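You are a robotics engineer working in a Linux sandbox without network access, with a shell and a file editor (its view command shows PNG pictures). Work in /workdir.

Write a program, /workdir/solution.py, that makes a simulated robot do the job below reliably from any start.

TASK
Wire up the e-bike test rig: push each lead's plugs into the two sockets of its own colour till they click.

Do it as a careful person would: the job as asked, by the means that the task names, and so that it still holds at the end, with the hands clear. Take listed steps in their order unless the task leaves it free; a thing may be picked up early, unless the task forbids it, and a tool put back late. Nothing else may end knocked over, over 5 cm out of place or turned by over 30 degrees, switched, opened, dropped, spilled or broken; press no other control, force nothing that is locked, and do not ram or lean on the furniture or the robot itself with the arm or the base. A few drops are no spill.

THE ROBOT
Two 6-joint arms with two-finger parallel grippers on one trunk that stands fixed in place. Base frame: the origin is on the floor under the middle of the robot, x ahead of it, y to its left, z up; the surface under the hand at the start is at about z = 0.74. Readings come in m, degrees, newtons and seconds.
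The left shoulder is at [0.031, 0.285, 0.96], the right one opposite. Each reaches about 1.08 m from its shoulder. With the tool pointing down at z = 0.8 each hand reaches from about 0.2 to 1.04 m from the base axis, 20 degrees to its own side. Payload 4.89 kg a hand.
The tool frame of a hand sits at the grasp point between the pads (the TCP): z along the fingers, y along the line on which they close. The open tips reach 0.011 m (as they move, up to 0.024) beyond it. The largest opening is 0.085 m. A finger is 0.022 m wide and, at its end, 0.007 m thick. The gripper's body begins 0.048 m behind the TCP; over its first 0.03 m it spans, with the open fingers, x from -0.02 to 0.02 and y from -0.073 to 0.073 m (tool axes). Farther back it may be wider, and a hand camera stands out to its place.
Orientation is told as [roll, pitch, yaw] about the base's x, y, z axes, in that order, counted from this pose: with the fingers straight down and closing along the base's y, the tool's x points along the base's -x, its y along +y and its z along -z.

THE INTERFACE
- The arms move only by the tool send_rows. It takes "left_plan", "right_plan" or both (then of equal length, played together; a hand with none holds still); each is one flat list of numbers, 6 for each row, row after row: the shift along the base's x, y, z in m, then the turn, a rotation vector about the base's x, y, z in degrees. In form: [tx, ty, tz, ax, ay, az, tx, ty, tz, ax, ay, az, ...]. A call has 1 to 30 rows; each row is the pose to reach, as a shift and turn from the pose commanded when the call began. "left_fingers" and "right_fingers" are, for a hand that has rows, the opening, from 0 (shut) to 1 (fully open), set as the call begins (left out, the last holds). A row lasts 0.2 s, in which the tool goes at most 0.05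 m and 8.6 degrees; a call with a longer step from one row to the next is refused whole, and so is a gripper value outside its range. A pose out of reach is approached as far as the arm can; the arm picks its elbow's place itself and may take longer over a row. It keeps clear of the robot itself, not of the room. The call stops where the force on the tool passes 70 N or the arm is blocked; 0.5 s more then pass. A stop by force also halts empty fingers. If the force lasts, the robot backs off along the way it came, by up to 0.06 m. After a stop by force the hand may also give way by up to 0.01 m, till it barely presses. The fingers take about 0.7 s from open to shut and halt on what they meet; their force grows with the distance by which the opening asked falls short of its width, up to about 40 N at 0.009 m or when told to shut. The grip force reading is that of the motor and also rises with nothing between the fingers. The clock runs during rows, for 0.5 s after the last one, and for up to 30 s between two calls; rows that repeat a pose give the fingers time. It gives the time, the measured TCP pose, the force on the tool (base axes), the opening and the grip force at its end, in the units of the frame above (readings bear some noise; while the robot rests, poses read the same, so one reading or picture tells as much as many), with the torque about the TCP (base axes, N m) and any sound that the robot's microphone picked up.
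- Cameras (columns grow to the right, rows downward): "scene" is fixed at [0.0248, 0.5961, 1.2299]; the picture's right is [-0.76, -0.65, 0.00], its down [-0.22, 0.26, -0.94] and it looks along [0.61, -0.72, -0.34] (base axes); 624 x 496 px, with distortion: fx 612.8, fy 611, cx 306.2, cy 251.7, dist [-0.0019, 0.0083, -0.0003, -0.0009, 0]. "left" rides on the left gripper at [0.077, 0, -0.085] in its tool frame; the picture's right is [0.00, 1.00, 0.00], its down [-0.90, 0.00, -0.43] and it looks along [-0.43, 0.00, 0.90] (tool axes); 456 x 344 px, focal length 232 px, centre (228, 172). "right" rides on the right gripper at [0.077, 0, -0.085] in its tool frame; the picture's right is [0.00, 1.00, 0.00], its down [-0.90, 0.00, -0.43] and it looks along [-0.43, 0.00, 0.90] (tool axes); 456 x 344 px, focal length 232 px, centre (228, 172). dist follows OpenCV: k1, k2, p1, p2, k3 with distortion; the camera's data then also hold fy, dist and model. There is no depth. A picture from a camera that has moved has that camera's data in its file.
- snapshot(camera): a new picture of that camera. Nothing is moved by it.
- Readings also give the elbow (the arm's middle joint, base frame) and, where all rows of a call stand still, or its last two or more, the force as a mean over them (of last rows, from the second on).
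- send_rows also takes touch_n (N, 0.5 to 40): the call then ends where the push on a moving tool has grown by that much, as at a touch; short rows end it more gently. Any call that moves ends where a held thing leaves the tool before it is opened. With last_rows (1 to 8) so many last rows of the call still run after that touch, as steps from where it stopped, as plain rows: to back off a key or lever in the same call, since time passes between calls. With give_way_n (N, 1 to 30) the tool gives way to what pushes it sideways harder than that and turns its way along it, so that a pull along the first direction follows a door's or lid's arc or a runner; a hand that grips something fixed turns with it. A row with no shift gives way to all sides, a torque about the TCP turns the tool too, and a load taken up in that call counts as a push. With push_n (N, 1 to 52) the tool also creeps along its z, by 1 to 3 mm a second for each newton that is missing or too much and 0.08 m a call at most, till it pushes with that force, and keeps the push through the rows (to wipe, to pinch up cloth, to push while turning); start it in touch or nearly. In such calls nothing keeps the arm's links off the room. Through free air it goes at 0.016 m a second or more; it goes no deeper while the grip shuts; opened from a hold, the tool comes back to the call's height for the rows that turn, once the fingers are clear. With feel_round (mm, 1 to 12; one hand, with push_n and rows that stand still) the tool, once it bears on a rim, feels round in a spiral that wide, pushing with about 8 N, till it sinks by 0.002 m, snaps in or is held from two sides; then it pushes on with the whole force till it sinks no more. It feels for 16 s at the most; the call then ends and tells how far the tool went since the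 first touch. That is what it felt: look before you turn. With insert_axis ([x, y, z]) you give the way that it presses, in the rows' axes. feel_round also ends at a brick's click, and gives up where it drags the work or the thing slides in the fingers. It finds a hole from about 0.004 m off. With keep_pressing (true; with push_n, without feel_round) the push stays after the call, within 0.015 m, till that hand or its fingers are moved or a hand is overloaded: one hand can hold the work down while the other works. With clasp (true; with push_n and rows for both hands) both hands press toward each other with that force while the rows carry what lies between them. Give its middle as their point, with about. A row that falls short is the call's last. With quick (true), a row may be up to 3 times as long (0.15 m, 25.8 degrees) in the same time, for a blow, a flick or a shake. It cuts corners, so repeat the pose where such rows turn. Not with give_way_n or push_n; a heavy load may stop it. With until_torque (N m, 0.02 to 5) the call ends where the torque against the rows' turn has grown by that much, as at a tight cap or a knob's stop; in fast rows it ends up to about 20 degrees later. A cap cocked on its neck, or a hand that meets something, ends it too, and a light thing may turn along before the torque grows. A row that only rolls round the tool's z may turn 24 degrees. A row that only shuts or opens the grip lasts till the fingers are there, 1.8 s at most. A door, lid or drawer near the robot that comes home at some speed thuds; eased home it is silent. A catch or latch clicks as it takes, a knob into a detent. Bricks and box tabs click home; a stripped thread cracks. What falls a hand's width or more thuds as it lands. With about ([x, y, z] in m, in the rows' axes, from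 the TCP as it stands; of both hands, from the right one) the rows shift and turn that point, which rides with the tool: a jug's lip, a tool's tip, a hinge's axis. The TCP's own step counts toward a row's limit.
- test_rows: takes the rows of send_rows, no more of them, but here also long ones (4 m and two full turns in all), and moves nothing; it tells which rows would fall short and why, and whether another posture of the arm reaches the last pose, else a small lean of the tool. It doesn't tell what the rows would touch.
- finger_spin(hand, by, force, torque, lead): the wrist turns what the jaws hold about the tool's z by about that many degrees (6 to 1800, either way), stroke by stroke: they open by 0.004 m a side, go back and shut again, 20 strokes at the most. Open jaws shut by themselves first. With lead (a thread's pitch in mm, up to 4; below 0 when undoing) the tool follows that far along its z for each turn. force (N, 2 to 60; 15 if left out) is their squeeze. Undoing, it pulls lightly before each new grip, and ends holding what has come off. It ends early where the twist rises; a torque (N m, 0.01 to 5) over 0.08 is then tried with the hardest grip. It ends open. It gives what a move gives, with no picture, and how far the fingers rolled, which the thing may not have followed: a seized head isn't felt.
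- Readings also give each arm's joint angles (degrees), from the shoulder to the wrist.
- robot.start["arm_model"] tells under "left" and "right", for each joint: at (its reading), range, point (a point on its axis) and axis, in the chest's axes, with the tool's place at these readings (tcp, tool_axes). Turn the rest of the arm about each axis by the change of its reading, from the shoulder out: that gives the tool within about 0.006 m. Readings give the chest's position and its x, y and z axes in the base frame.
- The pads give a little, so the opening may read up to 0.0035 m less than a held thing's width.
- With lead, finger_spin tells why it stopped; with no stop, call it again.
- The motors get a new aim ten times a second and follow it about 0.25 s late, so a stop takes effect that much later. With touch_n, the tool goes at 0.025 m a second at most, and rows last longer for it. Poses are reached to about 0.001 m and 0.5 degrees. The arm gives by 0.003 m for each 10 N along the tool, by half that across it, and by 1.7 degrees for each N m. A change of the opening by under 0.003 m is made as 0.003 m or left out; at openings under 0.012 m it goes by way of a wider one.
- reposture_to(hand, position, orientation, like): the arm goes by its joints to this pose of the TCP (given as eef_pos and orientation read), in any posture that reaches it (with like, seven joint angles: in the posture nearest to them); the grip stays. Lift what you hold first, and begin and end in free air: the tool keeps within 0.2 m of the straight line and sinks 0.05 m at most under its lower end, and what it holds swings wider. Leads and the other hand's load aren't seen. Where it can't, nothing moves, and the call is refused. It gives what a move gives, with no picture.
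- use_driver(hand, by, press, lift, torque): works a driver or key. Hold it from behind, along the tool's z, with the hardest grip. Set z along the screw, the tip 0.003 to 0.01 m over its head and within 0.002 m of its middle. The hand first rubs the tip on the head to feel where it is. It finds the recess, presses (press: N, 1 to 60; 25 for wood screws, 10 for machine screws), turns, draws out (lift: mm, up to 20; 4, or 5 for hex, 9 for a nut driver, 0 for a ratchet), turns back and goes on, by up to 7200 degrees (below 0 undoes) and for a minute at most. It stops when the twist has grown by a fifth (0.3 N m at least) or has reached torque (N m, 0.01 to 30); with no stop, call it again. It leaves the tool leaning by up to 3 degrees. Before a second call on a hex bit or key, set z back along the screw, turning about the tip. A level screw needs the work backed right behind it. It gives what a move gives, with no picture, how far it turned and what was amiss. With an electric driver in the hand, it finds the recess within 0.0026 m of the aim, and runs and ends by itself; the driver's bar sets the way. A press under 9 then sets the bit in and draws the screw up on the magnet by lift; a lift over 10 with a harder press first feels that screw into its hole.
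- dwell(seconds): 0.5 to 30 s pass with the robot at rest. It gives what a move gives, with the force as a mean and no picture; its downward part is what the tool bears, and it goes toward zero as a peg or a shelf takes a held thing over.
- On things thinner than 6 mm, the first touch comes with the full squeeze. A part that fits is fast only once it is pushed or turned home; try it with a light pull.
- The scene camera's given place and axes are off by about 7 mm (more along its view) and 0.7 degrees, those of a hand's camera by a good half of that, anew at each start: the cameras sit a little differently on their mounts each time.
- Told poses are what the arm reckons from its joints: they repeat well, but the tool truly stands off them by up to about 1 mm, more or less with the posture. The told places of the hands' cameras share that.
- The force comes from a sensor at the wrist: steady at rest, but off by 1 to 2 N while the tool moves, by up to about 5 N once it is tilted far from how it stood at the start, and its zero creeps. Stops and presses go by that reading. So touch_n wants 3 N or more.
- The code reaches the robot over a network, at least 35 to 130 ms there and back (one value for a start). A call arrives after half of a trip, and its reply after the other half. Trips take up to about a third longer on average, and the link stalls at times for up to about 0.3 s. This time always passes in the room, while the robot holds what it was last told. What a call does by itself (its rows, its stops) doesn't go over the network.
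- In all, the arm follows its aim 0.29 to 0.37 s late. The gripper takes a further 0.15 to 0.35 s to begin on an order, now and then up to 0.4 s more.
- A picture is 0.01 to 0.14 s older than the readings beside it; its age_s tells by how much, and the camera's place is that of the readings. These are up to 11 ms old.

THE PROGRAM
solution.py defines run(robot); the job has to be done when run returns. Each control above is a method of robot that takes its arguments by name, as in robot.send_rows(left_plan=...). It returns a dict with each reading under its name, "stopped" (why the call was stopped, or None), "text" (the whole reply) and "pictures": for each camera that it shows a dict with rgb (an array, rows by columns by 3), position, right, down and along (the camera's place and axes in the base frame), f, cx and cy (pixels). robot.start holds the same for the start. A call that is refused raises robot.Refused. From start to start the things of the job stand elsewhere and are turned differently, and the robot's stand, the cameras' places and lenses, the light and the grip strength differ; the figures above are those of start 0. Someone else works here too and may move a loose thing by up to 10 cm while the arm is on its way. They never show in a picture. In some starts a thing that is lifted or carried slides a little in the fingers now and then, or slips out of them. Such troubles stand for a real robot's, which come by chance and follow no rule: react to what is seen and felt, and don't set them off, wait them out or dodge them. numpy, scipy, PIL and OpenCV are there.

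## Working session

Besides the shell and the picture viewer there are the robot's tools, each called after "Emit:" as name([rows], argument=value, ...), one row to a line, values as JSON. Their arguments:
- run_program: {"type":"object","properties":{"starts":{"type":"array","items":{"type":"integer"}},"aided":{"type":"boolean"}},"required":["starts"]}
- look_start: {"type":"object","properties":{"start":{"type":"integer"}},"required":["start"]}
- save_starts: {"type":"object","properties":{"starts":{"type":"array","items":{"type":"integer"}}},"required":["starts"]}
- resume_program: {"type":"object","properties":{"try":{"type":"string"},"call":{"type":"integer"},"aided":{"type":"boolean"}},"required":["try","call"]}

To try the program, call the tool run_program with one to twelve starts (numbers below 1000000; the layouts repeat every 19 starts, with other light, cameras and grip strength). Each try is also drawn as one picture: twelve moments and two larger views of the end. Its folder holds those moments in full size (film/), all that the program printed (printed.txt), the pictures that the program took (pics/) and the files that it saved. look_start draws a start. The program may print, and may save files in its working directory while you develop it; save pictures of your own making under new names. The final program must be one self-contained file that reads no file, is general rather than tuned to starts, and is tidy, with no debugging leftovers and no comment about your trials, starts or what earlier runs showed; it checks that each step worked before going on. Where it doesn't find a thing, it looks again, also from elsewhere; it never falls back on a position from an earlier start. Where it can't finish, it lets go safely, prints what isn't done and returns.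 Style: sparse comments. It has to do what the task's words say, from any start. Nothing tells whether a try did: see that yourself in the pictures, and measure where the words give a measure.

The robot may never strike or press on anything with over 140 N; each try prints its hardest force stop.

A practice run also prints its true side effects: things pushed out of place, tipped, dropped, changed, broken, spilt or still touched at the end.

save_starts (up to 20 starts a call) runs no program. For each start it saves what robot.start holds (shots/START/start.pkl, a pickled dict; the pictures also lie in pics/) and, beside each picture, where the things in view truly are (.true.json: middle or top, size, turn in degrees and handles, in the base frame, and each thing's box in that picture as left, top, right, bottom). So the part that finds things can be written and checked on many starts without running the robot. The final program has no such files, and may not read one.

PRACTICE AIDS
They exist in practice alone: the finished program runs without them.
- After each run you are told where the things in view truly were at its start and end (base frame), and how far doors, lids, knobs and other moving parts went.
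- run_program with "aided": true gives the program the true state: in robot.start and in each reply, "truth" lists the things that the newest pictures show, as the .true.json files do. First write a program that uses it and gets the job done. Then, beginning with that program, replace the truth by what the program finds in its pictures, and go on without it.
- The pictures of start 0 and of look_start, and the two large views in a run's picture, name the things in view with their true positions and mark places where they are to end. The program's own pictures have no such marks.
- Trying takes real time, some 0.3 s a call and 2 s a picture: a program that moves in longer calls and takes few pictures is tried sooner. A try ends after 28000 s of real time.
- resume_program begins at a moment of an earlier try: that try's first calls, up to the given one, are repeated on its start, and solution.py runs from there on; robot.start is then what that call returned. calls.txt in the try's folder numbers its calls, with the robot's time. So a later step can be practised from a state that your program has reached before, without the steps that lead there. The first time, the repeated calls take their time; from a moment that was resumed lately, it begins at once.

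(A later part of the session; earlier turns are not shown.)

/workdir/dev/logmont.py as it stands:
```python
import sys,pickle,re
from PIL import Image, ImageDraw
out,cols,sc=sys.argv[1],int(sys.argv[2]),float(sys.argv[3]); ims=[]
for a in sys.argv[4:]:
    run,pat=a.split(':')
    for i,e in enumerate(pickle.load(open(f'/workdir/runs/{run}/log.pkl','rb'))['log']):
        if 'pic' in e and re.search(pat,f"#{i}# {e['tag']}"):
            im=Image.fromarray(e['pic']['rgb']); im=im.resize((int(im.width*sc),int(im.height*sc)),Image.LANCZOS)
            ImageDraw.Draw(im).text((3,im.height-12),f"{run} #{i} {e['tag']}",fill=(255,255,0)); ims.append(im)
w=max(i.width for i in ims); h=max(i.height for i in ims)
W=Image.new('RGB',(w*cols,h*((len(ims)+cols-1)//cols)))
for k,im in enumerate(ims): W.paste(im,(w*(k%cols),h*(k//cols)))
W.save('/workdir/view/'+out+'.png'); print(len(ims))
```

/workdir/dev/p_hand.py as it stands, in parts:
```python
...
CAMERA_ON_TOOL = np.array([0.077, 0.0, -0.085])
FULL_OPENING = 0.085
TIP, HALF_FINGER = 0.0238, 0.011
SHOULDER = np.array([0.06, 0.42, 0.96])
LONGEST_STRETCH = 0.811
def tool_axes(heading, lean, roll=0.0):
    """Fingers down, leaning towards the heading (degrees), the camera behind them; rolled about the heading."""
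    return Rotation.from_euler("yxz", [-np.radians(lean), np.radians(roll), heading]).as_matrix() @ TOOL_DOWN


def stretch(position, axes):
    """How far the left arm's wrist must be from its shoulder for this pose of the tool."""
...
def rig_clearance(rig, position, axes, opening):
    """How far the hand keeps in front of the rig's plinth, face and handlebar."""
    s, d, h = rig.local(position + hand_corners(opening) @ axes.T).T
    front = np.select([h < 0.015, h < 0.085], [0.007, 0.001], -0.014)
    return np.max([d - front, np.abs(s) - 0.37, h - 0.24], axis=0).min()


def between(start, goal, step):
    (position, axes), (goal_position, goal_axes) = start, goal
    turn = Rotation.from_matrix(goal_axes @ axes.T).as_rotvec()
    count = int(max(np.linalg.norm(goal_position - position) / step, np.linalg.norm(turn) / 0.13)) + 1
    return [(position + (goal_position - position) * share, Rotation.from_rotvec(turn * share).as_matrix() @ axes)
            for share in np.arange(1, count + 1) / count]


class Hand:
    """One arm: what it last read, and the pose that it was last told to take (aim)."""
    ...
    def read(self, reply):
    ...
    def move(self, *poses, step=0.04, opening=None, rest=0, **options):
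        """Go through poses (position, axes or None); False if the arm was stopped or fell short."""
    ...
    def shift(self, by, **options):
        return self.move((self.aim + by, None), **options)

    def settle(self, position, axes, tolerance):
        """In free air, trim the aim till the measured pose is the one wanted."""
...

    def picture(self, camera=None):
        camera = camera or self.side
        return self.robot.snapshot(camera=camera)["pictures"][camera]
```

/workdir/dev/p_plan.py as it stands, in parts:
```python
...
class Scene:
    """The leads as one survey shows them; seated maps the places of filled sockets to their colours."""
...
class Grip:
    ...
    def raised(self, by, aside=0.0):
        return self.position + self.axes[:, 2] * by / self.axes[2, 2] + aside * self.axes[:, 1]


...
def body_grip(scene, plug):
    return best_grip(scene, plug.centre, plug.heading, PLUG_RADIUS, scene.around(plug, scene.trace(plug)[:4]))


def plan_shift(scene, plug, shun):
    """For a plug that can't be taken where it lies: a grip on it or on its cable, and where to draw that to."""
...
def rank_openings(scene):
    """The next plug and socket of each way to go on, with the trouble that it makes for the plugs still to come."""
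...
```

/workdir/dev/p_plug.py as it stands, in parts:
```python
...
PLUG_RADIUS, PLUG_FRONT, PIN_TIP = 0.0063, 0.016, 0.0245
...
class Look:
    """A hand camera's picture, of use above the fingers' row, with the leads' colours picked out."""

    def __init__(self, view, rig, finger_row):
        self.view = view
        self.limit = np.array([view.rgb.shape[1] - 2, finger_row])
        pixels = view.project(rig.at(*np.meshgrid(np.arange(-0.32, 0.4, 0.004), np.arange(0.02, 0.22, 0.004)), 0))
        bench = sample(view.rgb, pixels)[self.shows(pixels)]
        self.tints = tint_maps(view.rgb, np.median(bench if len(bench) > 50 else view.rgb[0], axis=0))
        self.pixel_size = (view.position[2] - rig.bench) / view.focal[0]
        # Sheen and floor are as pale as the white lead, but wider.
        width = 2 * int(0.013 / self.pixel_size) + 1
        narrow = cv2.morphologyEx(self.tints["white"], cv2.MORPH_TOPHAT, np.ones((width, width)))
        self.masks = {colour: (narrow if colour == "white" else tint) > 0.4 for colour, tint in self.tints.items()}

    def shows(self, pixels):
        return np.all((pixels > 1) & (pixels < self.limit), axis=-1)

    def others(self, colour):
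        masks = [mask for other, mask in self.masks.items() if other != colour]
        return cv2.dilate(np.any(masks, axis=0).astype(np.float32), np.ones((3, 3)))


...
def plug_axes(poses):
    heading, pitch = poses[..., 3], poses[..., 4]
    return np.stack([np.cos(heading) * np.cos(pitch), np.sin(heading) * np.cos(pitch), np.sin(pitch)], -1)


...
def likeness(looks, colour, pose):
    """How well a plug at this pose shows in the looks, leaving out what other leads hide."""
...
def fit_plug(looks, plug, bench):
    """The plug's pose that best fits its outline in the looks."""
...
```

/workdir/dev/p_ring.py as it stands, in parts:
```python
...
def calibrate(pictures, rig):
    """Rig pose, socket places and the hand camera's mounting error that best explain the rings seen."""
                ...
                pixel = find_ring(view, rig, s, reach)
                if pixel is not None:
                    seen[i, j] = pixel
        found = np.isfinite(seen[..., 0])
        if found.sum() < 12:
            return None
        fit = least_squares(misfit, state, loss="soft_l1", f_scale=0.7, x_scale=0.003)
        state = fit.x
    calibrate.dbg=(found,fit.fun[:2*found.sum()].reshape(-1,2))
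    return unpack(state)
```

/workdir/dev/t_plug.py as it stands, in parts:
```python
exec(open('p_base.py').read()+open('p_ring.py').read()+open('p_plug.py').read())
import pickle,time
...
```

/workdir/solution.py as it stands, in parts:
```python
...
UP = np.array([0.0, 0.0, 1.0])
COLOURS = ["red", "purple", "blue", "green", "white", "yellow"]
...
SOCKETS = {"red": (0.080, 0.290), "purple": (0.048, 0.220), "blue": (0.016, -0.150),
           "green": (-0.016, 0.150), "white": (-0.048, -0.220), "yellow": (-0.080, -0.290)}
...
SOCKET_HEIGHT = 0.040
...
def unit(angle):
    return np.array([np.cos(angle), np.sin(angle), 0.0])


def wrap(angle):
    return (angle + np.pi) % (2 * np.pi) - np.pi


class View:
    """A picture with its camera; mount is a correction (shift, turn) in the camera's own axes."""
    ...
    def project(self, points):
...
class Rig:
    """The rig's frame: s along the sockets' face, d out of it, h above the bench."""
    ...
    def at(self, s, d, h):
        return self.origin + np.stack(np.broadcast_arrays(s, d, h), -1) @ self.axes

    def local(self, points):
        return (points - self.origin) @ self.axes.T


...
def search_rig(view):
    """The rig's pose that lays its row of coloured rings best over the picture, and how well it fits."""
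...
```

View /workdir/view/a.png

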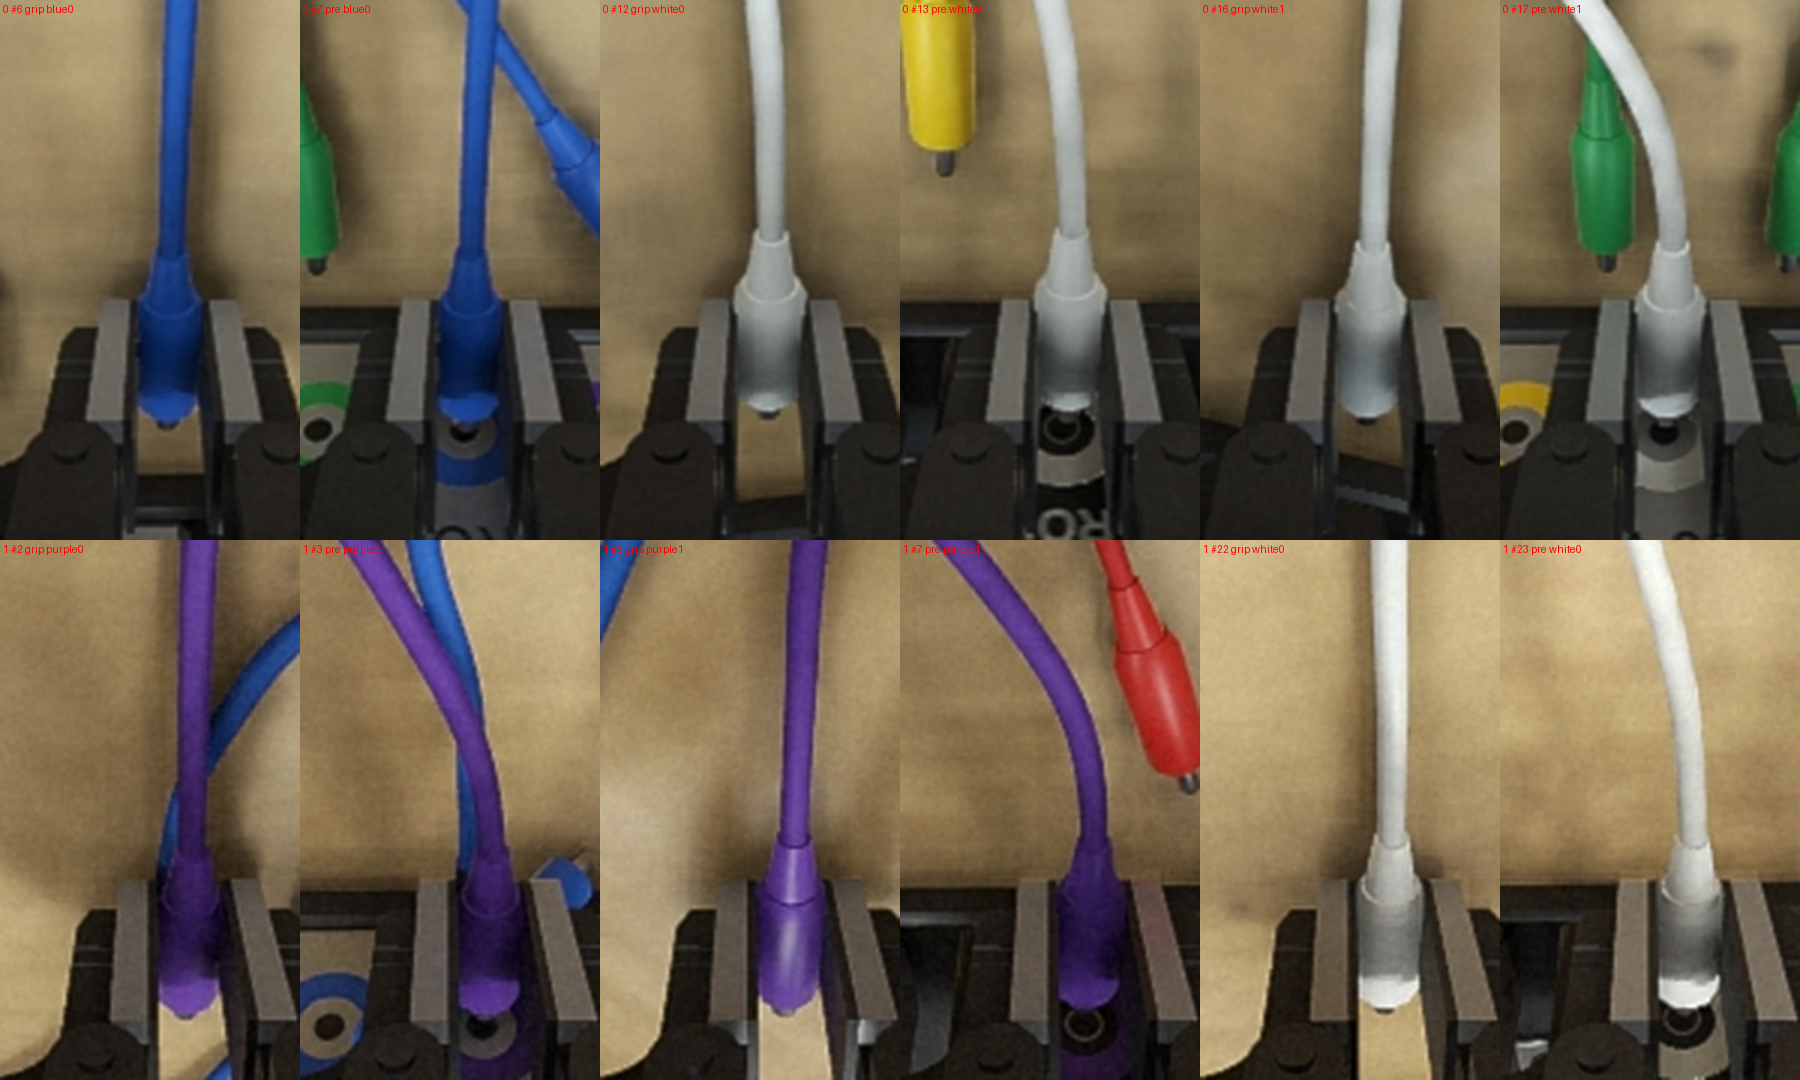

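```bash
cd /workdir/dev; python - <<'E'
import re
s=open('p_ring.py').read()
s=s.replace("    calibrate.dbg=(found,fit.fun[:2*found.sum()].reshape(-1,2))\n","")
open('p_ring.py','w').write(s)
s=open('p_plug.py').read()
s=s.replace('''    """A hand camera's picture, of use above the fingers' row, with the leads' colours picked out."""

    def __init__(self, view, rig, finger_row):
        self.view = view
        self.limit = np.array([view.rgb.shape[1] - 2, finger_row])
''','''    """A hand camera's picture, of use beyond and between the fingertips, with the leads' colours picked out."""

    def __init__(self, view, rig, fingertips):
        self.view = view
        self.tips = view.project(fingertips)
''')
s=s.replace('''        return np.all((pixels > 1) & (pixels < self.limit), axis=-1)
''','''        u, v = pixels[..., 0], pixels[..., 1]
        height, width = self.view.rgb.shape[:2]
        (left, right), row = np.sort(self.tips[:, 0]), self.tips[:, 1].min()
        gap = (np.abs(u - (left + right) / 2) < 0.42 * (right - left)) & (v < 0.8 * height)
        return (u > 1) & (u < width - 2) & (v > 1) & ((v < row - 2) | gap)
''')
open('p_plug.py','w').write(s)
s=open('p_hand.py').read()
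s=s.replace('''    def picture(self, camera=None):''','''    def fingertips(self):
        """The inner corners of the fingertips on the camera's side."""
        reach = TIP - 0.0125 * (self.width / FULL_OPENING) ** 2
        return self.position + np.array([(HALF_FINGER, y * self.width, reach) for y in (-0.5, 0.5)]) @ self.axes.T

    def picture(self, camera=None):''')
open('p_hand.py','w').write(s)
E
cat > p_job.py <<'E'


# Places for the hand's camera: s, d, h, then the tool's lean and turn in degrees.
OVERVIEW = (0.0, 0.30, 0.34, 20, 0)
RING_VIEWS = [(-0.22, 0.19, 0.12, 45, 0), (-0.10, 0.16, 0.12, 45, 35), (0.0, 0.15, 0.17, 20, 0),
              (0.10, 0.16, 0.12, 45, -35), (0.22, 0.19, 0.12, 45, 0)]
LEAD_VIEWS = [(-0.22, 0.185, 0.28, 0, 0), (-0.10, 0.30, 0.24, 22, 0), (0.12, 0.185, 0.28, 0, 0),
              (0.22, 0.29, 0.22, 22, 0)]
CARRY_HEIGHT = 0.066
STANDOFF = PIN_TIP + 0.006


class Job:
    def __init__(self, robot):
        self.hand, self.idle_hand = Hand(robot, "left"), Hand(robot, "right")
        self.rig, self.mount, self.places = None, np.zeros(6), {}
        self.seated, self.failures = {}, []

    def travel(self, *poses, opening=None, berth=0.008, **options):
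        """Move through poses, swerving where the hand would come near the rig."""
        hand, path = self.hand, [(self.hand.aim, self.hand.aim_axes)]
        for pose in poses:
            path += between(path[-1], pose, 0.035)
        width = max(hand.width, opening or 0)
        swerved = [(p + self.rig.axes[1] * max(berth - rig_clearance(self.rig, p, r, width), 0), r) for p, r in path]
        return hand.move(*swerved[1:], opening=opening, **options)

    def picture_from(self, s, d, h, lean, turn):
        axes = tool_axes(self.rig.inward + np.radians(turn), lean)
        position = self.rig.at(s, d, h) - axes @ CAMERA_ON_TOOL
        while stretch(position, axes) > LONGEST_STRETCH:
            position = position + 0.03 * (SHOULDER - position) * (1, 1, 0)
        self.travel((position, axes), opening=FULL_OPENING, berth=0.03, rest=1)
        return self.hand.picture()

    def look(self, picture):
        return Look(View(picture, self.mount), self.rig, self.hand.fingertips())

    def locate_rig(self):
        """Find the rig roughly, then measure it and the hand camera's seat from the rings; False if not found."""
        self.idle_hand.move((np.array([0.42, -0.60, 1.20]), None))
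        for lookout in (None, (0.45, 0.25, -70), (0.65, 0.2, -90), (0.35, 0.15, -30)):
            if lookout:
                self.hand.move((np.array([*lookout[:2], 1.1]), tool_axes(np.radians(lookout[2]), 15)), rest=1)
            score, self.rig = search_rig(View(self.hand.picture(None if lookout else "scene")))
            if score < 0.2:
                continue
            pictures = [self.picture_from(*OVERVIEW)]
            score, self.rig = search_rig(View(pictures[0]))
            if score < 0.2:
                continue
            pictures += [self.picture_from(*place) for place in RING_VIEWS]
            measured = calibrate(pictures, self.rig)
            self.picture_from(*OVERVIEW) if not measured else None
            if measured:
                self.rig, self.mount, places = measured
                self.places = dict(zip([s for colour in COLOURS for s in SOCKETS[colour]], places))
                note_rig(self)  #dbg
                return True
        return False

    def survey(self):
        views = LEAD_VIEWS[::-1] if self.rig.local(self.hand.position)[0] > 0 else LEAD_VIEWS
        looks = []
        for place in views:
            looks.append(self.look(self.picture_from(*place)))
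            note_look(self, "survey", looks[-1])  #dbg
        scene = Scene(looks, self.rig, self.seated)
        note_scene(self, scene)  #dbg
        self.seated = scene.seated
        return scene

    def shun(self, point):
        return sum(4 for place in self.failures if np.linalg.norm((place - point)[:2]) < 0.012)

    def look_closer(self, scene, plug):
        """The plug as seen again from just above it, or None if it no longer lies there."""
        heading = self.rig.inward + np.clip(wrap(plug.heading - self.rig.inward), -1.3, 1.3)
        axes = tool_axes(heading, 15)
        position = plug.centre - 0.095 * axes[:, 2]
        while stretch(position, axes) > LONGEST_STRETCH:
            position = position + 0.02 * (SHOULDER - position) * (1, 1, 0)
        self.travel((position + 0.03 * UP, axes), (position, axes), opening=0.05, rest=1)
        look = self.look(self.hand.picture())
        note_look(self, "hover", look)  #dbg
        plug = fit_plug(scene.looks + [look, look], plug, self.rig.bench)
        note_plug(self, "closer %.2f" % likeness([look], plug.colour, plug.pose), plug)  #dbg
        return plug if likeness([look], plug.colour, plug.pose) > 0.4 else None

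    def rise(self, opening=None):
        """Let go, if so told, and draw the fingers straight back out from among the leads."""
        hand = self.hand
        if opening:
            hand.move(opening=opening, rest=3)
        height = self.rig.local(hand.aim)[2]
        hand.shift(hand.axes[:, 2] * max(0.1 - height, 0.01) / hand.axes[2, 2], step=0.015)

    def take(self, grip, narrowest, widest):
        """Close the fingers at the grip; whether what they hold is of the expected width."""
        hand = self.hand
        aside = grip.entry or 0.0
        self.travel((grip.raised(ENTRY_HEIGHT + 0.015, aside), grip.axes), berth=0.001, rest=2,
                    opening=grip.opening if grip.entry is None else 0.0)
        hand.settle(grip.raised(ENTRY_HEIGHT + 0.015, aside), grip.axes, 0.0008)
        if grip.entry is not None:
            over = max(grip.top + 0.002 - self.rig.bench, 0.0)
            if not (hand.move((grip.raised(over, aside), None), step=0.005, touch_n=6)
                    and hand.move((grip.raised(over), None), step=0.005, touch_n=6)):
                note(self, "blocked on entry")  #dbg
                return False
            hand.move(opening=grip.opening, rest=3)
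        hand.move((grip.position, None), step=0.005, touch_n=5)
        short = hand.position[2] - grip.position[2]
        if short > 0.003:
            note(self, "blocked, short %.1f" % (short * 1e3))  #dbg
            note_look(self, "blocked", self.look(hand.picture()))  #dbg
            return False
        hand.move(opening=0.0, rest=4)
        note(self, "short %.1f width %.1f" % (short * 1e3, hand.width * 1e3))  #dbg
        return narrowest < hand.width < widest

    def carry(self, scene, plug, held, start, axes):
        """Bring the held plug to its start pose before a socket, over the plugs already in."""
        hand, rig = self.hand, self.rig
        lifted = hand.aim + 0.008 * UP
        ends = plug.centre + np.outer([-0.02, 0, 0.012, PIN_TIP], unit(plug.heading))
        if len(scene.rigid) and cKDTree(scene.rigid[:, :2]).query(ends[:, :2])[0].min() < 0.009:
            outward = lifted + rig.axes[1] * max(0.052 - rig.local(ends)[:, 1].min(), 0)
            path = [(lifted, hand.aim_axes), (outward, hand.aim_axes)]
        else:
            path = [(lifted, hand.aim_axes)]
        s, d, _ = rig.local(path[-1][0] + hand.aim_axes @ held)
        path.append((rig.at(s, max(d + 0.005, 0.045), CARRY_HEIGHT) - hand.aim_axes @ held, hand.aim_axes))
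        path.append((start + (CARRY_HEIGHT - SOCKET_HEIGHT) * UP + 0.008 * rig.axes[1], axes))
        return (self.travel(*path, berth=0.001, step=0.02)
                and hand.move((start, axes), step=0.005, touch_n=8, rest=1))

    def plug_in(self, scene, plug, grip, s):
        """Take the plug and push it into the socket at s; whether it clicked."""
        hand, rig = self.hand, self.rig
        if not self.take(grip, 0.0105, 0.0145):
            self.rise(grip.opening)
            return False
        held = (plug.centre - hand.position) @ hand.axes * (1, 0, 1)
        note_held(self, "grip", plug, held)  #dbg
        lean = grip.lean - np.degrees(plug.pitch)
        for roll in range(0, 46, 5):
            axes = tool_axes(rig.inward, lean, roll)
            if stretch(rig.at(self.places[s], 0.0, CARRY_HEIGHT) - axes @ held, axes) < LONGEST_STRETCH:
                break

        def before(d):
            return rig.at(self.places[s], d, SOCKET_HEIGHT) - axes @ held

        if not self.carry(scene, plug, held, before(STANDOFF), axes) or hand.width < 0.0105:
            note(self, "carry failed w %.1f" % (hand.width * 1e3))  #dbg
            self.put_down(held)
            return False
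        hand.settle(before(STANDOFF), axes, 0.0004)
        note_held(self, "pre roll %d" % roll, plug, held)  #dbg
        if self.push_home(before, held):
            self.seated[s] = plug.colour
            self.rise(0.02)
            return True
        hand.move((before(STANDOFF + 0.005), None), step=0.005)
        self.put_down(held)
        return False

    def push_home(self, before, held):
        hand, outward = self.hand, self.rig.axes[1]
        idle, clicked = hand.force, False
        trail = ""  #dbg
        for d in np.arange(PLUG_FRONT - 0.001, -0.006, -0.003):
            hand.move((before(d), None), step=0.003, rest=1)
            depth, push = (hand.position - before(0)) @ outward, (hand.force - idle) @ outward
            trail += " | %.1f %.0fN %s" % (depth * 1e3, push, hand.heard)  #dbg
            if clicked:
                break
            clicked = "snap" in hand.heard
            if hand.halted or push > 48 or depth > PIN_TIP - 0.002:
                break
        note(self, "push" + trail)  #dbg
        if not clicked:
            note_held(self, "miss", None, held)  #dbg
        hand.move((hand.position, None), step=0.004)
        return clicked

    def put_down(self, held):
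        """Lay whatever is held on the bench, away from the sockets."""
        hand, rig = self.hand, self.rig
        if hand.width > 0.002:
            s, d, _ = rig.local(hand.aim + hand.aim_axes @ held)
            axes = tool_axes(rig.inward, 15)
            self.travel((rig.at(s, max(d, 0.07), CARRY_HEIGHT) - axes @ held, axes), step=0.02)
            hand.shift((0.012 - CARRY_HEIGHT) * UP, step=0.005, touch_n=5)
        self.rise(0.022)

    def shift_plug(self, scene, plug):
        """Draw a plug that can't be taken where it lies out to a free place."""
        plan = plan_shift(scene, plug, self.shun)
        if not plan:
            note(self, "no shift plan")  #dbg
            return
        grip, position, axes = plan
        note_grip(self, "shift r%.1f to %s" % (grip.radius * 1e3, self.rig.local(position).round(3)), grip)  #dbg
        self.failures.append(grip.point)
        if self.take(grip, 1.2 * grip.radius - 0.001, 2 * grip.radius + 0.003):
            hand = self.hand
            hand.move((hand.aim + 0.004 * UP, None), (position + 0.004 * UP, axes), step=0.005, touch_n=10)
        self.rise(grip.opening)

    def advance(self, scene):
        options = []
        for trouble, plug, s in rank_openings(scene):
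            grip = body_grip(scene, plug)
            options.append((trouble + min(grip.cost if grip else 15, 15) + self.shun(plug.centre), s, plug))
        if not options:
            note(self, "no plug")  #dbg
            return
        _, s, rough = min(options, key=lambda option: option[0])
        note_plug(self, "choose s=%.3f of %s" % (s, [(p.colour[:2], round(c, 1)) for c, _, p in options]), rough)  #dbg
        plug = self.look_closer(scene, rough)
        grip = plug and body_grip(scene, plug)
        note_grip(self, "body", grip)  #dbg
        if plug and (not grip or grip.cost + self.shun(plug.centre) >= 8):
            self.shift_plug(scene, plug)
        elif not (plug and self.plug_in(scene, plug, grip, s)):
            self.failures.append(rough.centre)

    def wire(self):
        for _ in range(20):
            scene = self.survey()
            if not any(scene.vacant.values()):
                break
            self.advance(scene)


def run(robot):
    job = Job(robot)
    if job.locate_rig():
        job.wire()
    missing = [colour for colour in COLOURS for s in SOCKETS[colour] if s not in job.seated]
    print("Not plugged in: " + ", ".join(missing) if missing else "All twelve plugs are in.")
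E
cat > p_dbg.py <<'E'


import pickle, time, io, traceback
LOG = dict(log=[], scenes=[])
STATE = dict(reply=None, calls=0, t0=time.time(), truth={})
np.set_printoptions(suppress=True, precision=3, linewidth=200)


def note_reply(reply):
    STATE["reply"] = reply
    if reply.get("stopped") and "touch" not in str(reply["stopped"]) or "out of reach" in reply.get("text", ""):
        print("   !! t%.0f stopped: %s" % (reply["time"], str(reply.get("stopped") or "out of reach")[:150]))
    heard = str(reply.get("heard") or "")
    if heard and heard != "snap":
        print("   !! t%.0f heard: %s" % (reply["time"], heard))


def note(job, text):
    print("   " + text)


def note_rig(job):
    LOG.update(rig=(job.rig.origin, job.rig.yaw), mount=job.mount, places=job.places)
    print("rig", job.rig.origin, round(np.degrees(job.rig.yaw), 1), "mount", job.mount * 1e3)


def note_look(job, tag, look):
    hand = job.hand
    picture = dict(look.view.picture)
    LOG["log"].append(dict(tag=tag, pic=picture, p=hand.position, R=hand.axes, w=hand.width, tips=hand.fingertips(),
                           truth=STATE.get("snap_truth"), t=hand.reply["time"], call=STATE["calls"], seated=dict(job.seated)))


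def describe(job, plug):
    s, d, h = job.rig.local(plug.centre) * 1e3
    text = "%s(%.0f,%.0f,%.0f %.0f/%.0f %.2f)" % (plug.colour[:3], s, d, h, np.degrees(wrap(plug.heading - job.rig.inward)), np.degrees(plug.pitch), plug.score)
    return text


def truth_near(colour, point):
    things = [t for t in STATE.get("snap_truth") or [] if t["name"] == colour + " plug"]
    return min(things, key=lambda t: np.linalg.norm(np.array(t["centre"]) - point), default=None)


def note_scene(job, scene):
    lost = set(job.seated) - set(scene.seated)
    missing = [c for c in scene.plugs if len(scene.plugs[c]) < len(scene.vacant[c])]
    print("#%d call %d t%.0f real %.0f seated %d%s%s" % (len(LOG["log"]) - 4, STATE["calls"], job.hand.reply["time"], time.time() - STATE["t0"], len(scene.seated),
          " LOST %s" % lost if lost else "", " MISSING %s" % missing if missing else ""))


def note_plug(job, text, plug):
    true = truth_near(plug.colour, plug.centre)
    off = " err %s" % (job.rig.axes @ (plug.centre - true["centre"]) * 1e3).round(1) if true else ""
    print("   %s %s%s" % (describe(job, plug), text, off))


def note_grip(job, text, grip):
    print("   %s grip" % text, grip and "at %s lean %d open %.0f aside %.1f entry %s cost %.1f" % (job.rig.local(grip.point), grip.lean, grip.opening * 1e3, grip.aside * 1e3, grip.entry and round(grip.entry * 1e3), grip.cost))


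def note_held(job, tag, plug, held):
    hand = job.hand
    note_look(job, tag, job.look(hand.picture()))
    colour = STATE["colour"] = plug.colour if plug else STATE["colour"]
    LOG["log"][-1].update(held=held, colour=colour)
    true = truth_near(colour, hand.position)
    if true:
        print("   %s held %s true %s tilt %s" % (tag, (held * 1e3).round(1), ((true["centre"] - hand.position) @ hand.axes * 1e3).round(1), true.get("tilt")))


class Counted:
    def __init__(self, robot):
        self._robot, self.start = robot, robot.start
        self.Refused = robot.Refused

    def __getattr__(self, name):
        def call(**k):
            STATE["calls"] += 1
            reply = getattr(self._robot, name)(**k)
            if name == "snapshot":
                STATE["snap_truth"] = reply.get("truth")
            return reply
        return call


_run = run


def run(robot):
    try:
        _run(Counted(robot))
    except Exception:
        traceback.print_exc(file=__import__("sys").stdout)
    finally:
        pickle.dump(LOG, open("log.pkl", "wb"))
E
cat > build.py <<'E'
import sys,os
os.chdir('/workdir/dev')
parts=['p_base','p_ring','p_plug','p_hand','p_plan','p_job']
src=''.join(open(p+'.py').read() for p in parts)
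final='final' in sys.argv
if final: src=''.join(l for l in src.splitlines(True) if not l.rstrip().endswith('#dbg'))
else: src+=open('p_dbg.py').read()
for extra in sys.argv[1:]:
    if extra.endswith('.py'): src+=open(extra).read()
compile(src,'solution.py','exec')
open('/workdir/solution.py','w').write(src)
if not final: open('/workdir/dev/sol.py','w').write(src)
print(len(src.splitlines()),'lines')
E
python build.py
cat > t_scene.py <<'E'
import sys,pickle,time; sys.path.insert(0,'/workdir/dev')
from sol import *
D=pickle.load(open('/workdir/runs/007_start1/log.pkl','rb'))
rig=Rig(*D['rig'][0][:2],D['rig'][1],D['rig'][0][2])
es=[e for e in D['log'] if e['tag'].startswith('top')][:1]
def tips(e): return e['p']+np.array([(0.011,y*e['w'],TIP-0.0125*(e['w']/0.085)**2) for y in(-.5,.5)])@e['R'].T
looks=[Look(View(e['pic'],D['mount']),rig,tips(e)) for e in es]*2
t=time.time(); sc=Scene(looks,rig,{}); print(time.time()-t)
for tr,p,s in rank_openings(sc):
    g=body_grip(sc,p); print(p.colour,rig.local(p.centre),round(p.score,2),s,round(tr,1),g and (round(g.cost,1),g.entry,g.lean))
print(time.time()-t)
pl=plan_shift(sc,sc.plugs['purple'][0],lambda p:0); print(pl and (rig.local(pl[0].point),rig.local(pl[1])),time.time()-t)
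E
python t_scene.py
```

```text
1073 lines
3.738835096359253
red [0.234 0.059 0.006] 0.96 0.08 6.2 (np.float64(3.4), np.float64(0.011999999999999955), 15)
red [0.274 0.074 0.006] 0.97 0.29 5.5 (np.float64(2.0), np.float64(0.011999999999999955), 15)
purple [0.091 0.15  0.011] 0.96 0.048 9.1 (np.float64(22.5), np.float64(-0.02800000000000001), 15)
purple [0.12  0.144 0.007] 0.87 0.22 9.4 (np.float64(20.6), np.float64(0.03599999999999993), 15)
blue [0.046 0.073 0.01 ] 0.96 -0.15 5.5 (np.float64(2.3), np.float64(-0.020000000000000018), 15)
blue [0.084 0.055 0.006] 0.95 0.016 4.8 (np.float64(21.8), np.float64(0.023999999999999945), 35)
green [-0.087  0.059  0.006] 0.96 -0.016 8.2 (np.float64(16.0), np.float64(-0.004000000000000031), 35)
green [-0.047  0.047  0.006] 0.96 0.15 8.8 (np.float64(11.1), np.float64(0.03999999999999993), 15)
3.8338510990142822
(array([0.089, 0.216, 0.002]), array([0.049, 0.242, 0.026])) 4.017117023468018
```

Emit:
run_program(starts=[0], aided=true)

```text
start 0: the program ran to its end; ended at 694 s after 455 calls; force stops 0; side effects: none; picture: runs/009_start0/film.png
truly, at the start (base frame, m): red lead middle [0.914, 0.092, 0.743]; red plug middle [0.918, -0.005, 0.746], turned 169.0 degrees; red plug middle [0.876, 0.002, 0.746], turned 169.0 degrees; purple lead middle [0.818, 0.021, 0.743]; purple plug middle [0.854, -0.07, 0.746], turned -171.0 degrees; purple plug middle [0.812, -0.076, 0.746], turned -171.0 degrees; green lead middle [0.592, 0.032, 0.743]; green plug middle [0.611, -0.063, 0.746], turned 179.0 degrees; green plug middle [0.569, -0.062, 0.746], turned 179.0 degrees; blue lead middle [0.713, 0.044, 0.743]; blue plug middle [0.731, -0.052, 0.746], turned 178.0 degrees; blue plug middle [0.689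, -0.051, 0.746], turned 178.0 degrees; white lead middle [0.475, 0.051, 0.743]; white plug middle [0.477, -0.046, 0.746], turned 169.0 degrees; white plug middle [0.436, -0.038, 0.746], turned 169.0 degrees; yellow lead middle [0.37, 0.059, 0.743]
truly, at the end (base frame, m): red lead middle [0.811, -0.013, 0.775]; red plug middle [0.92, -0.089, 0.78], turned -179.0 degrees; red plug middle [0.71, -0.088, 0.78], turned 180.0 degrees; purple lead middle [0.773, -0.01, 0.769]; purple plug middle [0.85, -0.089, 0.78], turned -180.0 degrees; purple plug middle [0.679, -0.088, 0.781], turned 178.0 degrees; green lead middle [0.677, -0.009, 0.769]; green plug middle [0.779, -0.088, 0.78], turned -177.0 degrees; green plug middle [0.613, -0.088, 0.78], turned -177.0 degrees; blue lead middle [0.567, -0.003, 0.771]; blue plug middle [0.646, -0.089, 0.78], turned -180.0 degrees; blue plug middle [0.48, -0.089, 0.78], turned 179.0 degrees; white lead middle [0.487, -0.011, 0.764]; white plug middle [0.582, -0.089, 0.78], turned -179.0 degrees; white plug middle [0.41, -0.089, 0.78], turned 180.0 degrees; yellow lead middle [0.452, -0.013, 0.768]
ted 9
   pur(181,27,7 3/0 0.92) choose s=0.048 of [('pu', np.float64(-38.0)), ('bl', np.float64(24.3)), ('bl', np.float64(26.0))] err [-0.3 -0.7  0.3]
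   pur(181,27,8 2/0 0.95) closer 1.00 err [-0.5 -0.4  0.5]
   body grip at [0.181 0.027 0.008] lean 35 open 19 aside 0.0 entry None cost 0.5
   short 0.3 width 13.2
   grip held [ 1.2  0.  22.5] true [ 1.8  0.8 22.7] tilt 90
   pre roll 0 held [ 1.2  0.  22.5] true [ 1.8  0.3 22.5] tilt 90
   push | 20.7 17N  | 19.7 21N  | 16.0 19N snap | 15.5 25N 
#93 call 369 t564 real 969 seated 10
   blu(80,54,7 9/0 0.96) choose s=-0.150 of [('bl', np.float64(24.2)), ('bl', np.float64(26.0))] err [0.2 0.6 0.5]
   blu(79,54,6 8/0 0.98) closer 1.00 err [-0.   0.3  0.3]
   body grip at [0.079 0.054 0.006] lean 15 open 19 aside 1.5 entry 40 cost 27.2
   shift r2.3 to [0.002 0.211 0.026] grip at [0.073 0.096 0.002] lean 15 open 11 aside 0.0 entry None cost 1.4
   short -0.2 width 3.6
   !! t579 stopped: stopped in row 14 (left hand): the force on the tool changed by as much as was asked; the commanded pose now lies on the row's line, as far along as t
#98 call 385 t592 real 1039 seated 10
   blu(51,89,6 1/0 0.97) choose s=-0.150 of [('bl', np.float64(10.1)), ('bl', np.float64(25.0))] err [ 0.2 -0.9  0.3]
   blu(50,89,6 1/0 0.98) closer 1.00 err [-0.  -0.7  0.3]
   body grip at [0.05  0.089 0.006] lean 15 open 25 aside 0.0 entry None cost 0.0
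   short -0.2 width 12.4
   grip held [-0.5  0.  20.8] true [ 0.3  0.8 20.9] tilt 90
   pre roll 0 held [-0.5  0.  20.8] true [-0.5  1.  21.8] tilt 91
   push | 21.3 18N  | 19.8 24N  | 16.1 20N snap | 15.9 29N 
#105 call 413 t632 real 1145 seated 11
   blu(3,47,12 27/-19 0.95) choose s=0.016 of [('bl', np.float64(-28.5))] err [-0.1 -0.4  0.5]
   blu(3,47,12 27/-20 0.97) closer 0.99 err [-0.1  0.1  0.8]
   body grip None
   shift r2.3 to [-0.03   0.145  0.051] grip at [-0.037  0.12   0.032] lean 15 open 17 aside 0.0 entry None cost 2.6
   short 0.3 width 3.2
#110 call 430 t658 real 1214 seated 11
   blu(22,95,10 57/-15 0.97) choose s=0.016 of [('bl', np.float64(-44.7))] err [-1.  -1.5  0. ]
   blu(22,95,10 56/-15 0.98) closer 1.00 err [-1.3 -1.5  0. ]
   body grip at [0.022 0.095 0.01 ] lean 15 open 25 aside 0.0 entry None cost 0.0
   short 0.0 width 12.8
   grip held [-0.1 -0.  19. ] true [-0.1  0.2 19.1] tilt 75
   pre roll 0 held [-0.1 -0.  19. ] true [-0.3  0.6 19.1] tilt 90
   push | 20.1 14N  | 16.1 12N snap | 16.1 19N 
#117 call 455 t694 real 1308 seated 12
All twelve plugs are in.
```

View /workdir/runs/009_start0/film.png

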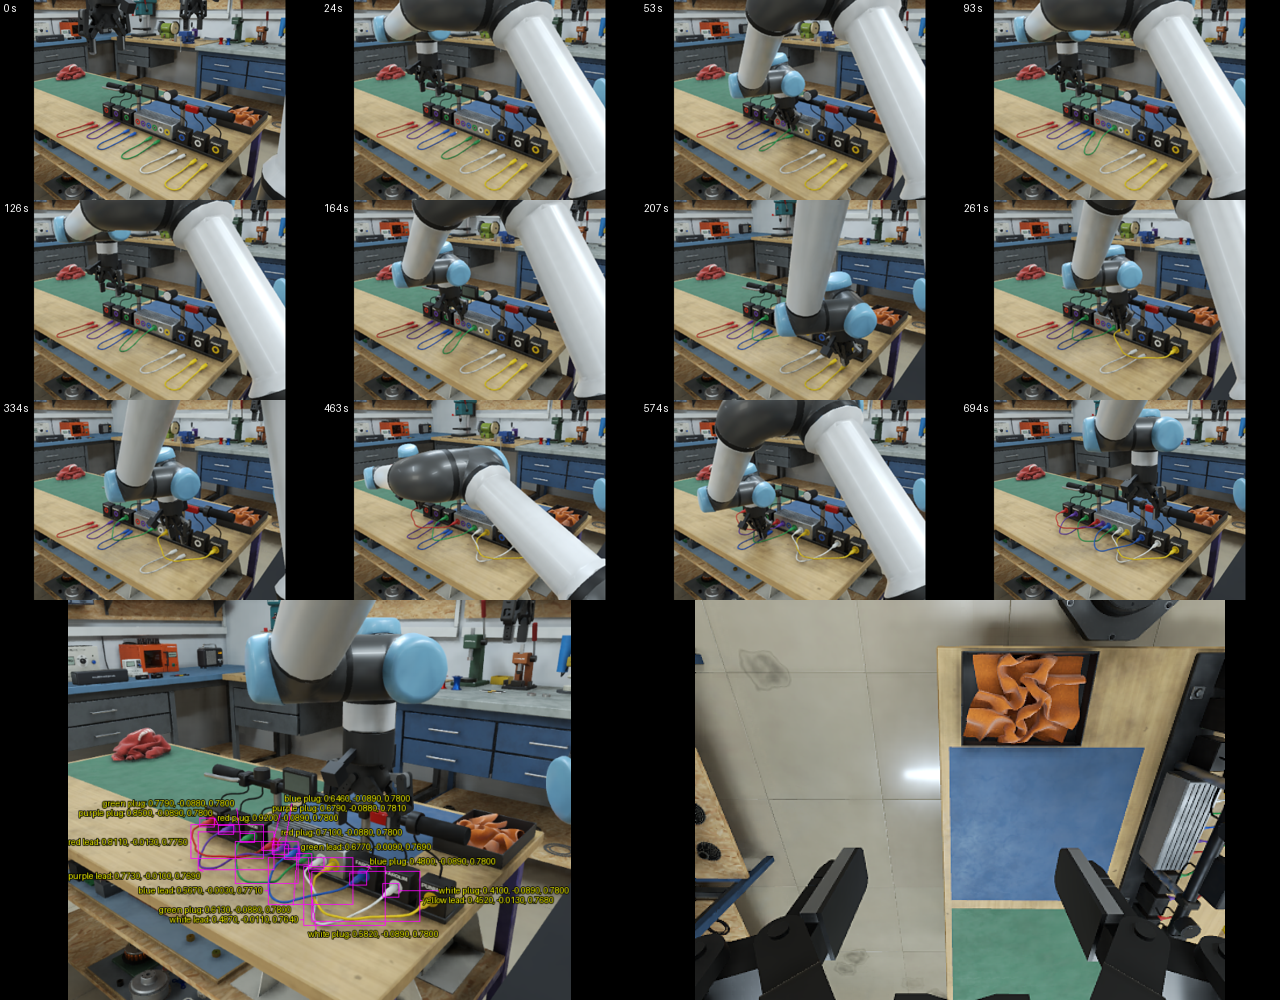

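```bash
cd /workdir; head -n 82 runs/009_start0/printed.txt | sed 's/np.float64//g' | cut -c1-230; grep -m1 '!! t579' runs/009_start0/printed.txt; sed -n 20,45p runs/009_start0/calls.txt | cut -c1-200
```

```text
rig [ 0.63  -0.105  0.74 ] 0.0 mount [-2.857  4.207 -4.449 -2.141 -7.222  0.044]
#0 call 22 t28 real 44 seated 0
   gre(-60,43,6 -1/0 0.91) choose s=-0.016 of [('re', (11.4)), ('re', (23.2)), ('pu', (12.8)), ('pu', (18.3)), ('bl', (11.6)), ('bl', (9.3)), ('gr', (6.7)), ('gr', (8.6)), ('wh', (11.1)), ('wh', (13.4)), ('ye', (8.8)), ('ye', (9.7
   gre(-61,42,6 -1/0 0.94) closer 1.00 err [ 0.  -0.8  0. ]
   body grip at [-0.061  0.042  0.006] lean 15 open 25 aside 0.0 entry None cost 0.0
   short -0.9 width 12.4
   grip held [-0.7 -0.  20.4] true [ 0.1  0.9 20.2] tilt 90
   pre roll 0 held [-0.7 -0.  20.4] true [-0.6  0.8 20.8] tilt 90
   push | 20.3 17N  | 16.0 14N snap | 15.9 23N 
#7 call 49 t68 real 116 seated 1
   gre(-8,24,7 -17/0 0.84) choose s=0.150 of [('re', (11.1)), ('re', (23.0)), ('pu', (12.6)), ('pu', (19.5)), ('bl', (11.6)), ('bl', (9.4)), ('gr', (-27.8)), ('wh', (10.4)), ('wh', (12.9)), ('ye', (8.1)), ('ye', (9.0))] err [ 0.  
   gre(-8,24,7 -17/0 0.89) closer 0.97 err [ 0.  -1.3 -0.2]
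   body grip None
   shift r2.3 to [0.037 0.12  0.026] grip at [0.005 0.064 0.002] lean 15 open 11 aside 0.0 entry None cost 1.4
   short -0.3 width 3.2
#12 call 65 t98 real 172 seated 1
   gre(58,53,7 26/0 0.94) choose s=0.150 of [('re', (12.6)), ('re', (24.6)), ('pu', (11.2)), ('pu', (18.5)), ('bl', (25.0)), ('bl', (24.3)), ('gr', (-28.1)), ('wh', (10.4)), ('wh', (13.0)), ('ye', (8.2)), ('ye', (9.1))] err [-0.5 
   gre(58,53,7 26/0 0.95) closer 0.99 err [-0.5 -0.4 -0.5]
   body grip at [0.058 0.053 0.007] lean 35 open 19 aside -1.5 entry -4 cost 20.7
   shift r2.3 to [0.007 0.136 0.026] grip at [0.039 0.091 0.002] lean 15 open 17 aside 0.0 entry None cost 1.3
   short -0.2 width 3.6
#17 call 82 t128 real 219 seated 1
   gre(67,28,7 17/0 0.90) choose s=0.150 of [('re', (12.9)), ('re', (24.8)), ('pu', (10.6)), ('pu', (16.8)), ('bl', (25.1)), ('bl', (24.3)), ('gr', (-28.1)), ('wh', (10.5)), ('wh', (12.8)), ('ye', (8.2)), ('ye', (9.1))] err [-0.8 
   gre(67,28,7 18/0 0.93) closer 0.99 err [-0.8 -0.2  0. ]
   body grip at [0.067 0.028 0.007] lean 15 open 19 aside -1.5 entry -4 cost 20.1
   shift r2.3 to [0.01  0.11  0.026] grip at [0.052 0.074 0.002] lean 15 open 11 aside 0.0 entry None cost 1.5
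   short 0.2 width 2.8
#22 call 98 t157 real 266 seated 1
   gre(43,35,7 13/0 0.92) choose s=0.150 of [('re', (12.8)), ('re', (24.7)), ('pu', (10.5)), ('pu', (16.8)), ('bl', (25.0)), ('bl', (24.3)), ('gr', (-43.0)), ('wh', (10.5)), ('wh', (13.0)), ('ye', (8.1)), ('ye', (9.0))] err [ 0.2 
   gre(43,35,7 13/0 0.95) closer 1.00 err [ 0.2 -0.8 -0.5]
   body grip at [0.043 0.035 0.007] lean 15 open 25 aside 0.0 entry None cost 0.0
   short 0.3 width 13.2
   grip held [-0.6 -0.  21.3] true [-0.2  0.8 20.7] tilt 90
   pre roll 0 held [-0.6 -0.  21.3] true [ 0.4  0.6 20.6] tilt 90
   push | 18.0 9N  | 15.3 10N snap | 15.2 17N 
#29 call 124 t196 real 330 seated 2
   yel(-285,71,6 -3/0 0.85) choose s=-0.290 of [('re', (12.7)), ('re', (24.6)), ('pu', (25.5)), ('pu', (18.9)), ('bl', (25.0)), ('bl', (24.3)), ('wh', (10.4)), ('wh', (12.8)), ('ye', (8.1)), ('ye', (9.0))]
   yel(-285,71,6 -3/2 0.89) closer 0.94
   body grip at [-0.285  0.071  0.006] lean 15 open 19 aside 0.0 entry -8 cost 1.7
   short -0.1 width 12.4
   push | 20.3 17N  | 16.3 16N snap | 16.2 25N 
#36 call 153 t237 real 393 seated 3
   yel(-224,37,7 20/-0 0.65) choose s=-0.080 of [('re', (12.6)), ('re', (24.6)), ('pu', (25.4)), ('pu', (19.0)), ('bl', (24.9)), ('bl', (24.2)), ('wh', (6.4)), ('wh', (8.8)), ('ye', (-37.9))]
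   yel(-226,38,9 17/6 0.79) closer 0.91
   body grip at [-0.226  0.038  0.009] lean 15 open 19 aside -1.5 entry -8 cost 4.5
   short 0.5 width 12.8
   push | 25.6 30N 
#44 call 184 t287 real 475 seated 3
   yel(-106,76,7 46/0 0.86) choose s=-0.080 of [('re', (12.7)), ('re', (24.6)), ('pu', (11.1)), ('pu', (17.7)), ('bl', (25.0)), ('bl', (24.2)), ('wh', (6.4)), ('wh', (8.7)), ('ye', (-43.5))]
   yel(-106,76,7 45/0 0.91) closer 0.99
   body grip at [-0.106  0.076  0.007] lean 15 open 25 aside 0.0 entry None cost 0.0
   short -0.5 width 12.8
   push | 20.3 17N  | 17.2 15N snap | 16.2 21N 
#51 call 210 t326 real 539 seated 4
   whi(-194,66,6 -11/0 0.94) choose s=-0.220 of [('re', (12.7)), ('re', (24.6)), ('pu', (11.1)), ('pu', (18.1)), ('bl', (25.0)), ('bl', (24.2)), ('wh', (6.4)), ('wh', (8.7))] err [-0.5 -0.8  0.3]
   whi(-194,67,6 -11/0 0.97) closer 1.00 err [-0.5 -0.5  0.3]
   body grip at [-0.194  0.067  0.006] lean 15 open 25 aside 0.0 entry None cost 0.0
   short -0.4 width 12.4
   grip held [-0.6 -0.  20.7] true [ 0.1  0.2 20.8] tilt 90
   pre roll 0 held [-0.6 -0.  20.7] true [ 0.1  0.6 20.3] tilt 90
   push | 17.9 11N  | 15.8 15N snap | 15.8 22N 
#58 call 233 t361 real 596 seated 5
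   whi(-147,39,8 21/0 0.95) choose s=-0.048 of [('re', (12.5)), ('re', (24.5)), ('pu', (25.4)), ('pu', (17.7)), ('bl', (21.3)), ('bl', (24.6)), ('wh', (-43.2))] err [-0.  -0.8  0.5]
   whi(-147,40,8 21/0 0.97) closer 1.00 err [-0.  -0.5  0.5]
   body grip at [-0.147  0.04   0.008] lean 15 open 25 aside 0.0 entry None cost 0.0
   short -0.5 width 13.2
   grip held [-1.1  0.  19.6] true [-0.5  0.6 20. ] tilt 90
   pre roll 0 held [-1.1  0.  19.6] true [-0.8  1.  20.3] tilt 90
   push | 18.0 11N  | 16.1 14N snap | 15.9 24N 
#65 call 259 t400 real 661 seated 6
   red(247,107,6 -11/0 0.95) choose s=0.080 of [('re', (12.6)), ('re', (24.5)), ('pu', (25.4)), ('pu', (17.7)), ('bl', (21.3)), ('bl', (24.6))] err [ 0.2 -0.2  0. ]
   red(247,107,6 -11/0 0.98) closer 1.00 err [ 0.2 -0.2  0. ]
   body grip at [0.247 0.107 0.006] lean 15 open 19 aside 0.0 entry 4 cost 2.3
   short -0.6 width 12.4
   grip held [ 0.   0.  20.4] true [ 0.4  0.7 20.4] tilt 90
   pre roll 0 held [ 0.   0.  20.4] true [-0.1  0.6 20.2] tilt 91
   push | 18.1 9N  | 16.0 12N snap | 15.8 21N 
#72 call 287 t441 real 731 seated 7
   red(241,97,7 61/-1 0.97) choose s=0.290 of [('re', (-38.5)), ('pu', (11.0)), ('pu', (16.9)), ('bl', (24.5)), ('bl', (27.1))] err [-1.  -0.4 -0.2]
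   red(241,97,7 61/-2 0.98) closer 1.00 err [-1.  -0.1  0.3]
   body grip at [0.241 0.097 0.007] lean 15 open 19 aside 0.0 entry -8 cost 1.8
   short 0.4 width 12.8
   !! t579 stopped: stopped in row 14 (left hand): the force on the tool changed by as much as was asked; the commanded pose now lies on the row's line, as far along as t
20 26.1 s snapshot
21 28.0 s send_rows
22 28.1 s snapshot
23 35.1 s send_rows
24 35.1 s snapshot
25 36.5 s send_rows
26 37.5 s send_rows
27 41.2 s send_rows
28 43.3 s send_rows
29 43.3 s snapshot
30 45.8 s send_rows
31 47.9 s send_rows
32 49.0 s send_rows
33 50.0 s send_rows
34 51.1 s send_rows
35 51.1 s snapshot
36 53.2 s send_rows
37 54.3 s send_rows
38 55.4 s send_rows
39 56.5 s send_rows
40 58.5 s send_rows
41 59.8 s send_rows
42 62.1 s send_rows
43 62.1 s snapshot
44 64.0 s send_rows
45 64.1 s snapshot
```

```bash
cd /workdir/dev; cat > lib1.py <<'E'
import sys,pickle,time,re; sys.path.insert(0,'/workdir/dev')
from sol import *
from PIL import Image, ImageDraw
import glob
def load(run):
    D=pickle.load(open(f'/workdir/runs/{run}/log.pkl','rb'))
    D['R']=Rig(*D['rig'][0][:2],D['rig'][1],D['rig'][0][2]); return D
def mklook(D,i):
    e=D['log'][i]; return Look(View(e['pic'],D['mount']),D['R'],e['tips'])
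def mkscene(D,i):
    n=0
    while i+n<len(D['log']) and D['log'][i+n]['tag']=='survey' and n<4: n+=1
    return Scene([mklook(D,i+k) for k in range(n)],D['R'],D['log'][i]['seated'])
RGB=dict(red=(220,30,30),purple=(140,50,200),blue=(30,90,230),green=(20,160,60),white=(200,200,200),yellow=(230,200,0))
def draw(sc,k=2000,grips=()):
    rig=sc.rig; W=Image.new('RGB',(int(0.87*k),int(0.28*k)+int(0.06*k)),(40,40,40)); dr=ImageDraw.Draw(W)
    xy=lambda s,d:((s+0.42)*k,(0.28-d)*k)
    for c,P in sc.cloud.items():
        L=rig.local(P); L=L[np.argsort(L[:,2])]
        for s,d,h in L:
            x,y=xy(s,d); col=RGB[c]
            if h>0.0196: dr.rectangle((x-1,y-1,x+1,y+1),fill=tuple(int(0.5*v+127) for v in col))
            else: dr.rectangle((x-1,y-1,x+1,y+1),fill=tuple(int(0.7*v) for v in col))
            dr.point((x,0.34*k-h*k),fill=col)
    for c,ps in sc.plugs.items():
        for p in ps:
            a,b=rig.local(p.centre+np.outer([-0.0245,0.0245],plug_axes(p.pose)))
            dr.line(xy(*a[:2])+xy(*b[:2]),fill=(0,255,255)); x,y=xy(*b[:2]); dr.ellipse((x-2,y-2,x+2,y+2),fill=(0,255,255))
            dr.text(xy(*a[:2]),'%.2f h%.0f'%(p.score,rig.local(p.centre)[2]*1e3),fill=(255,255,255))
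    for c in COLOURS:
        for s in SOCKETS[c]:
            x,y=xy(s,0); dr.rectangle((x-10,y-3,x+10,y+3),fill=RGB[c] if s in sc.seated else None,outline=RGB[c])
    return W
def stack(ims,out,cols=1):
    w=max(i.width for i in ims); h=max(i.height for i in ims)
    W=Image.new('RGB',(w*cols,h*((len(ims)+cols-1)//cols)))
    for k,im in enumerate(ims): W.paste(im,(w*(k%cols),h*(k//cols)))
    W.save('/workdir/view/'+out+'.png')
E
cat > scene.py <<'E'
from lib1 import *
ims=[]
for a in sys.argv[1:]:
    run,ii=a.split(':'); D=load(run)
    for i in ii.split(','):
        t=time.time(); sc=mkscene(D,int(i)); print(a,i,time.time()-t); ims.append(draw(sc))
stack(ims,'a')
E
python scene.py 009_start0:29,93; python logmont.py b 4 1 '009_start0:#(29|30|31|32|93|94|95|96)#'
```

```text
009_start0:29,93 29 4.0454230308532715
009_start0:29,93 93 1.6378366947174072
8
```

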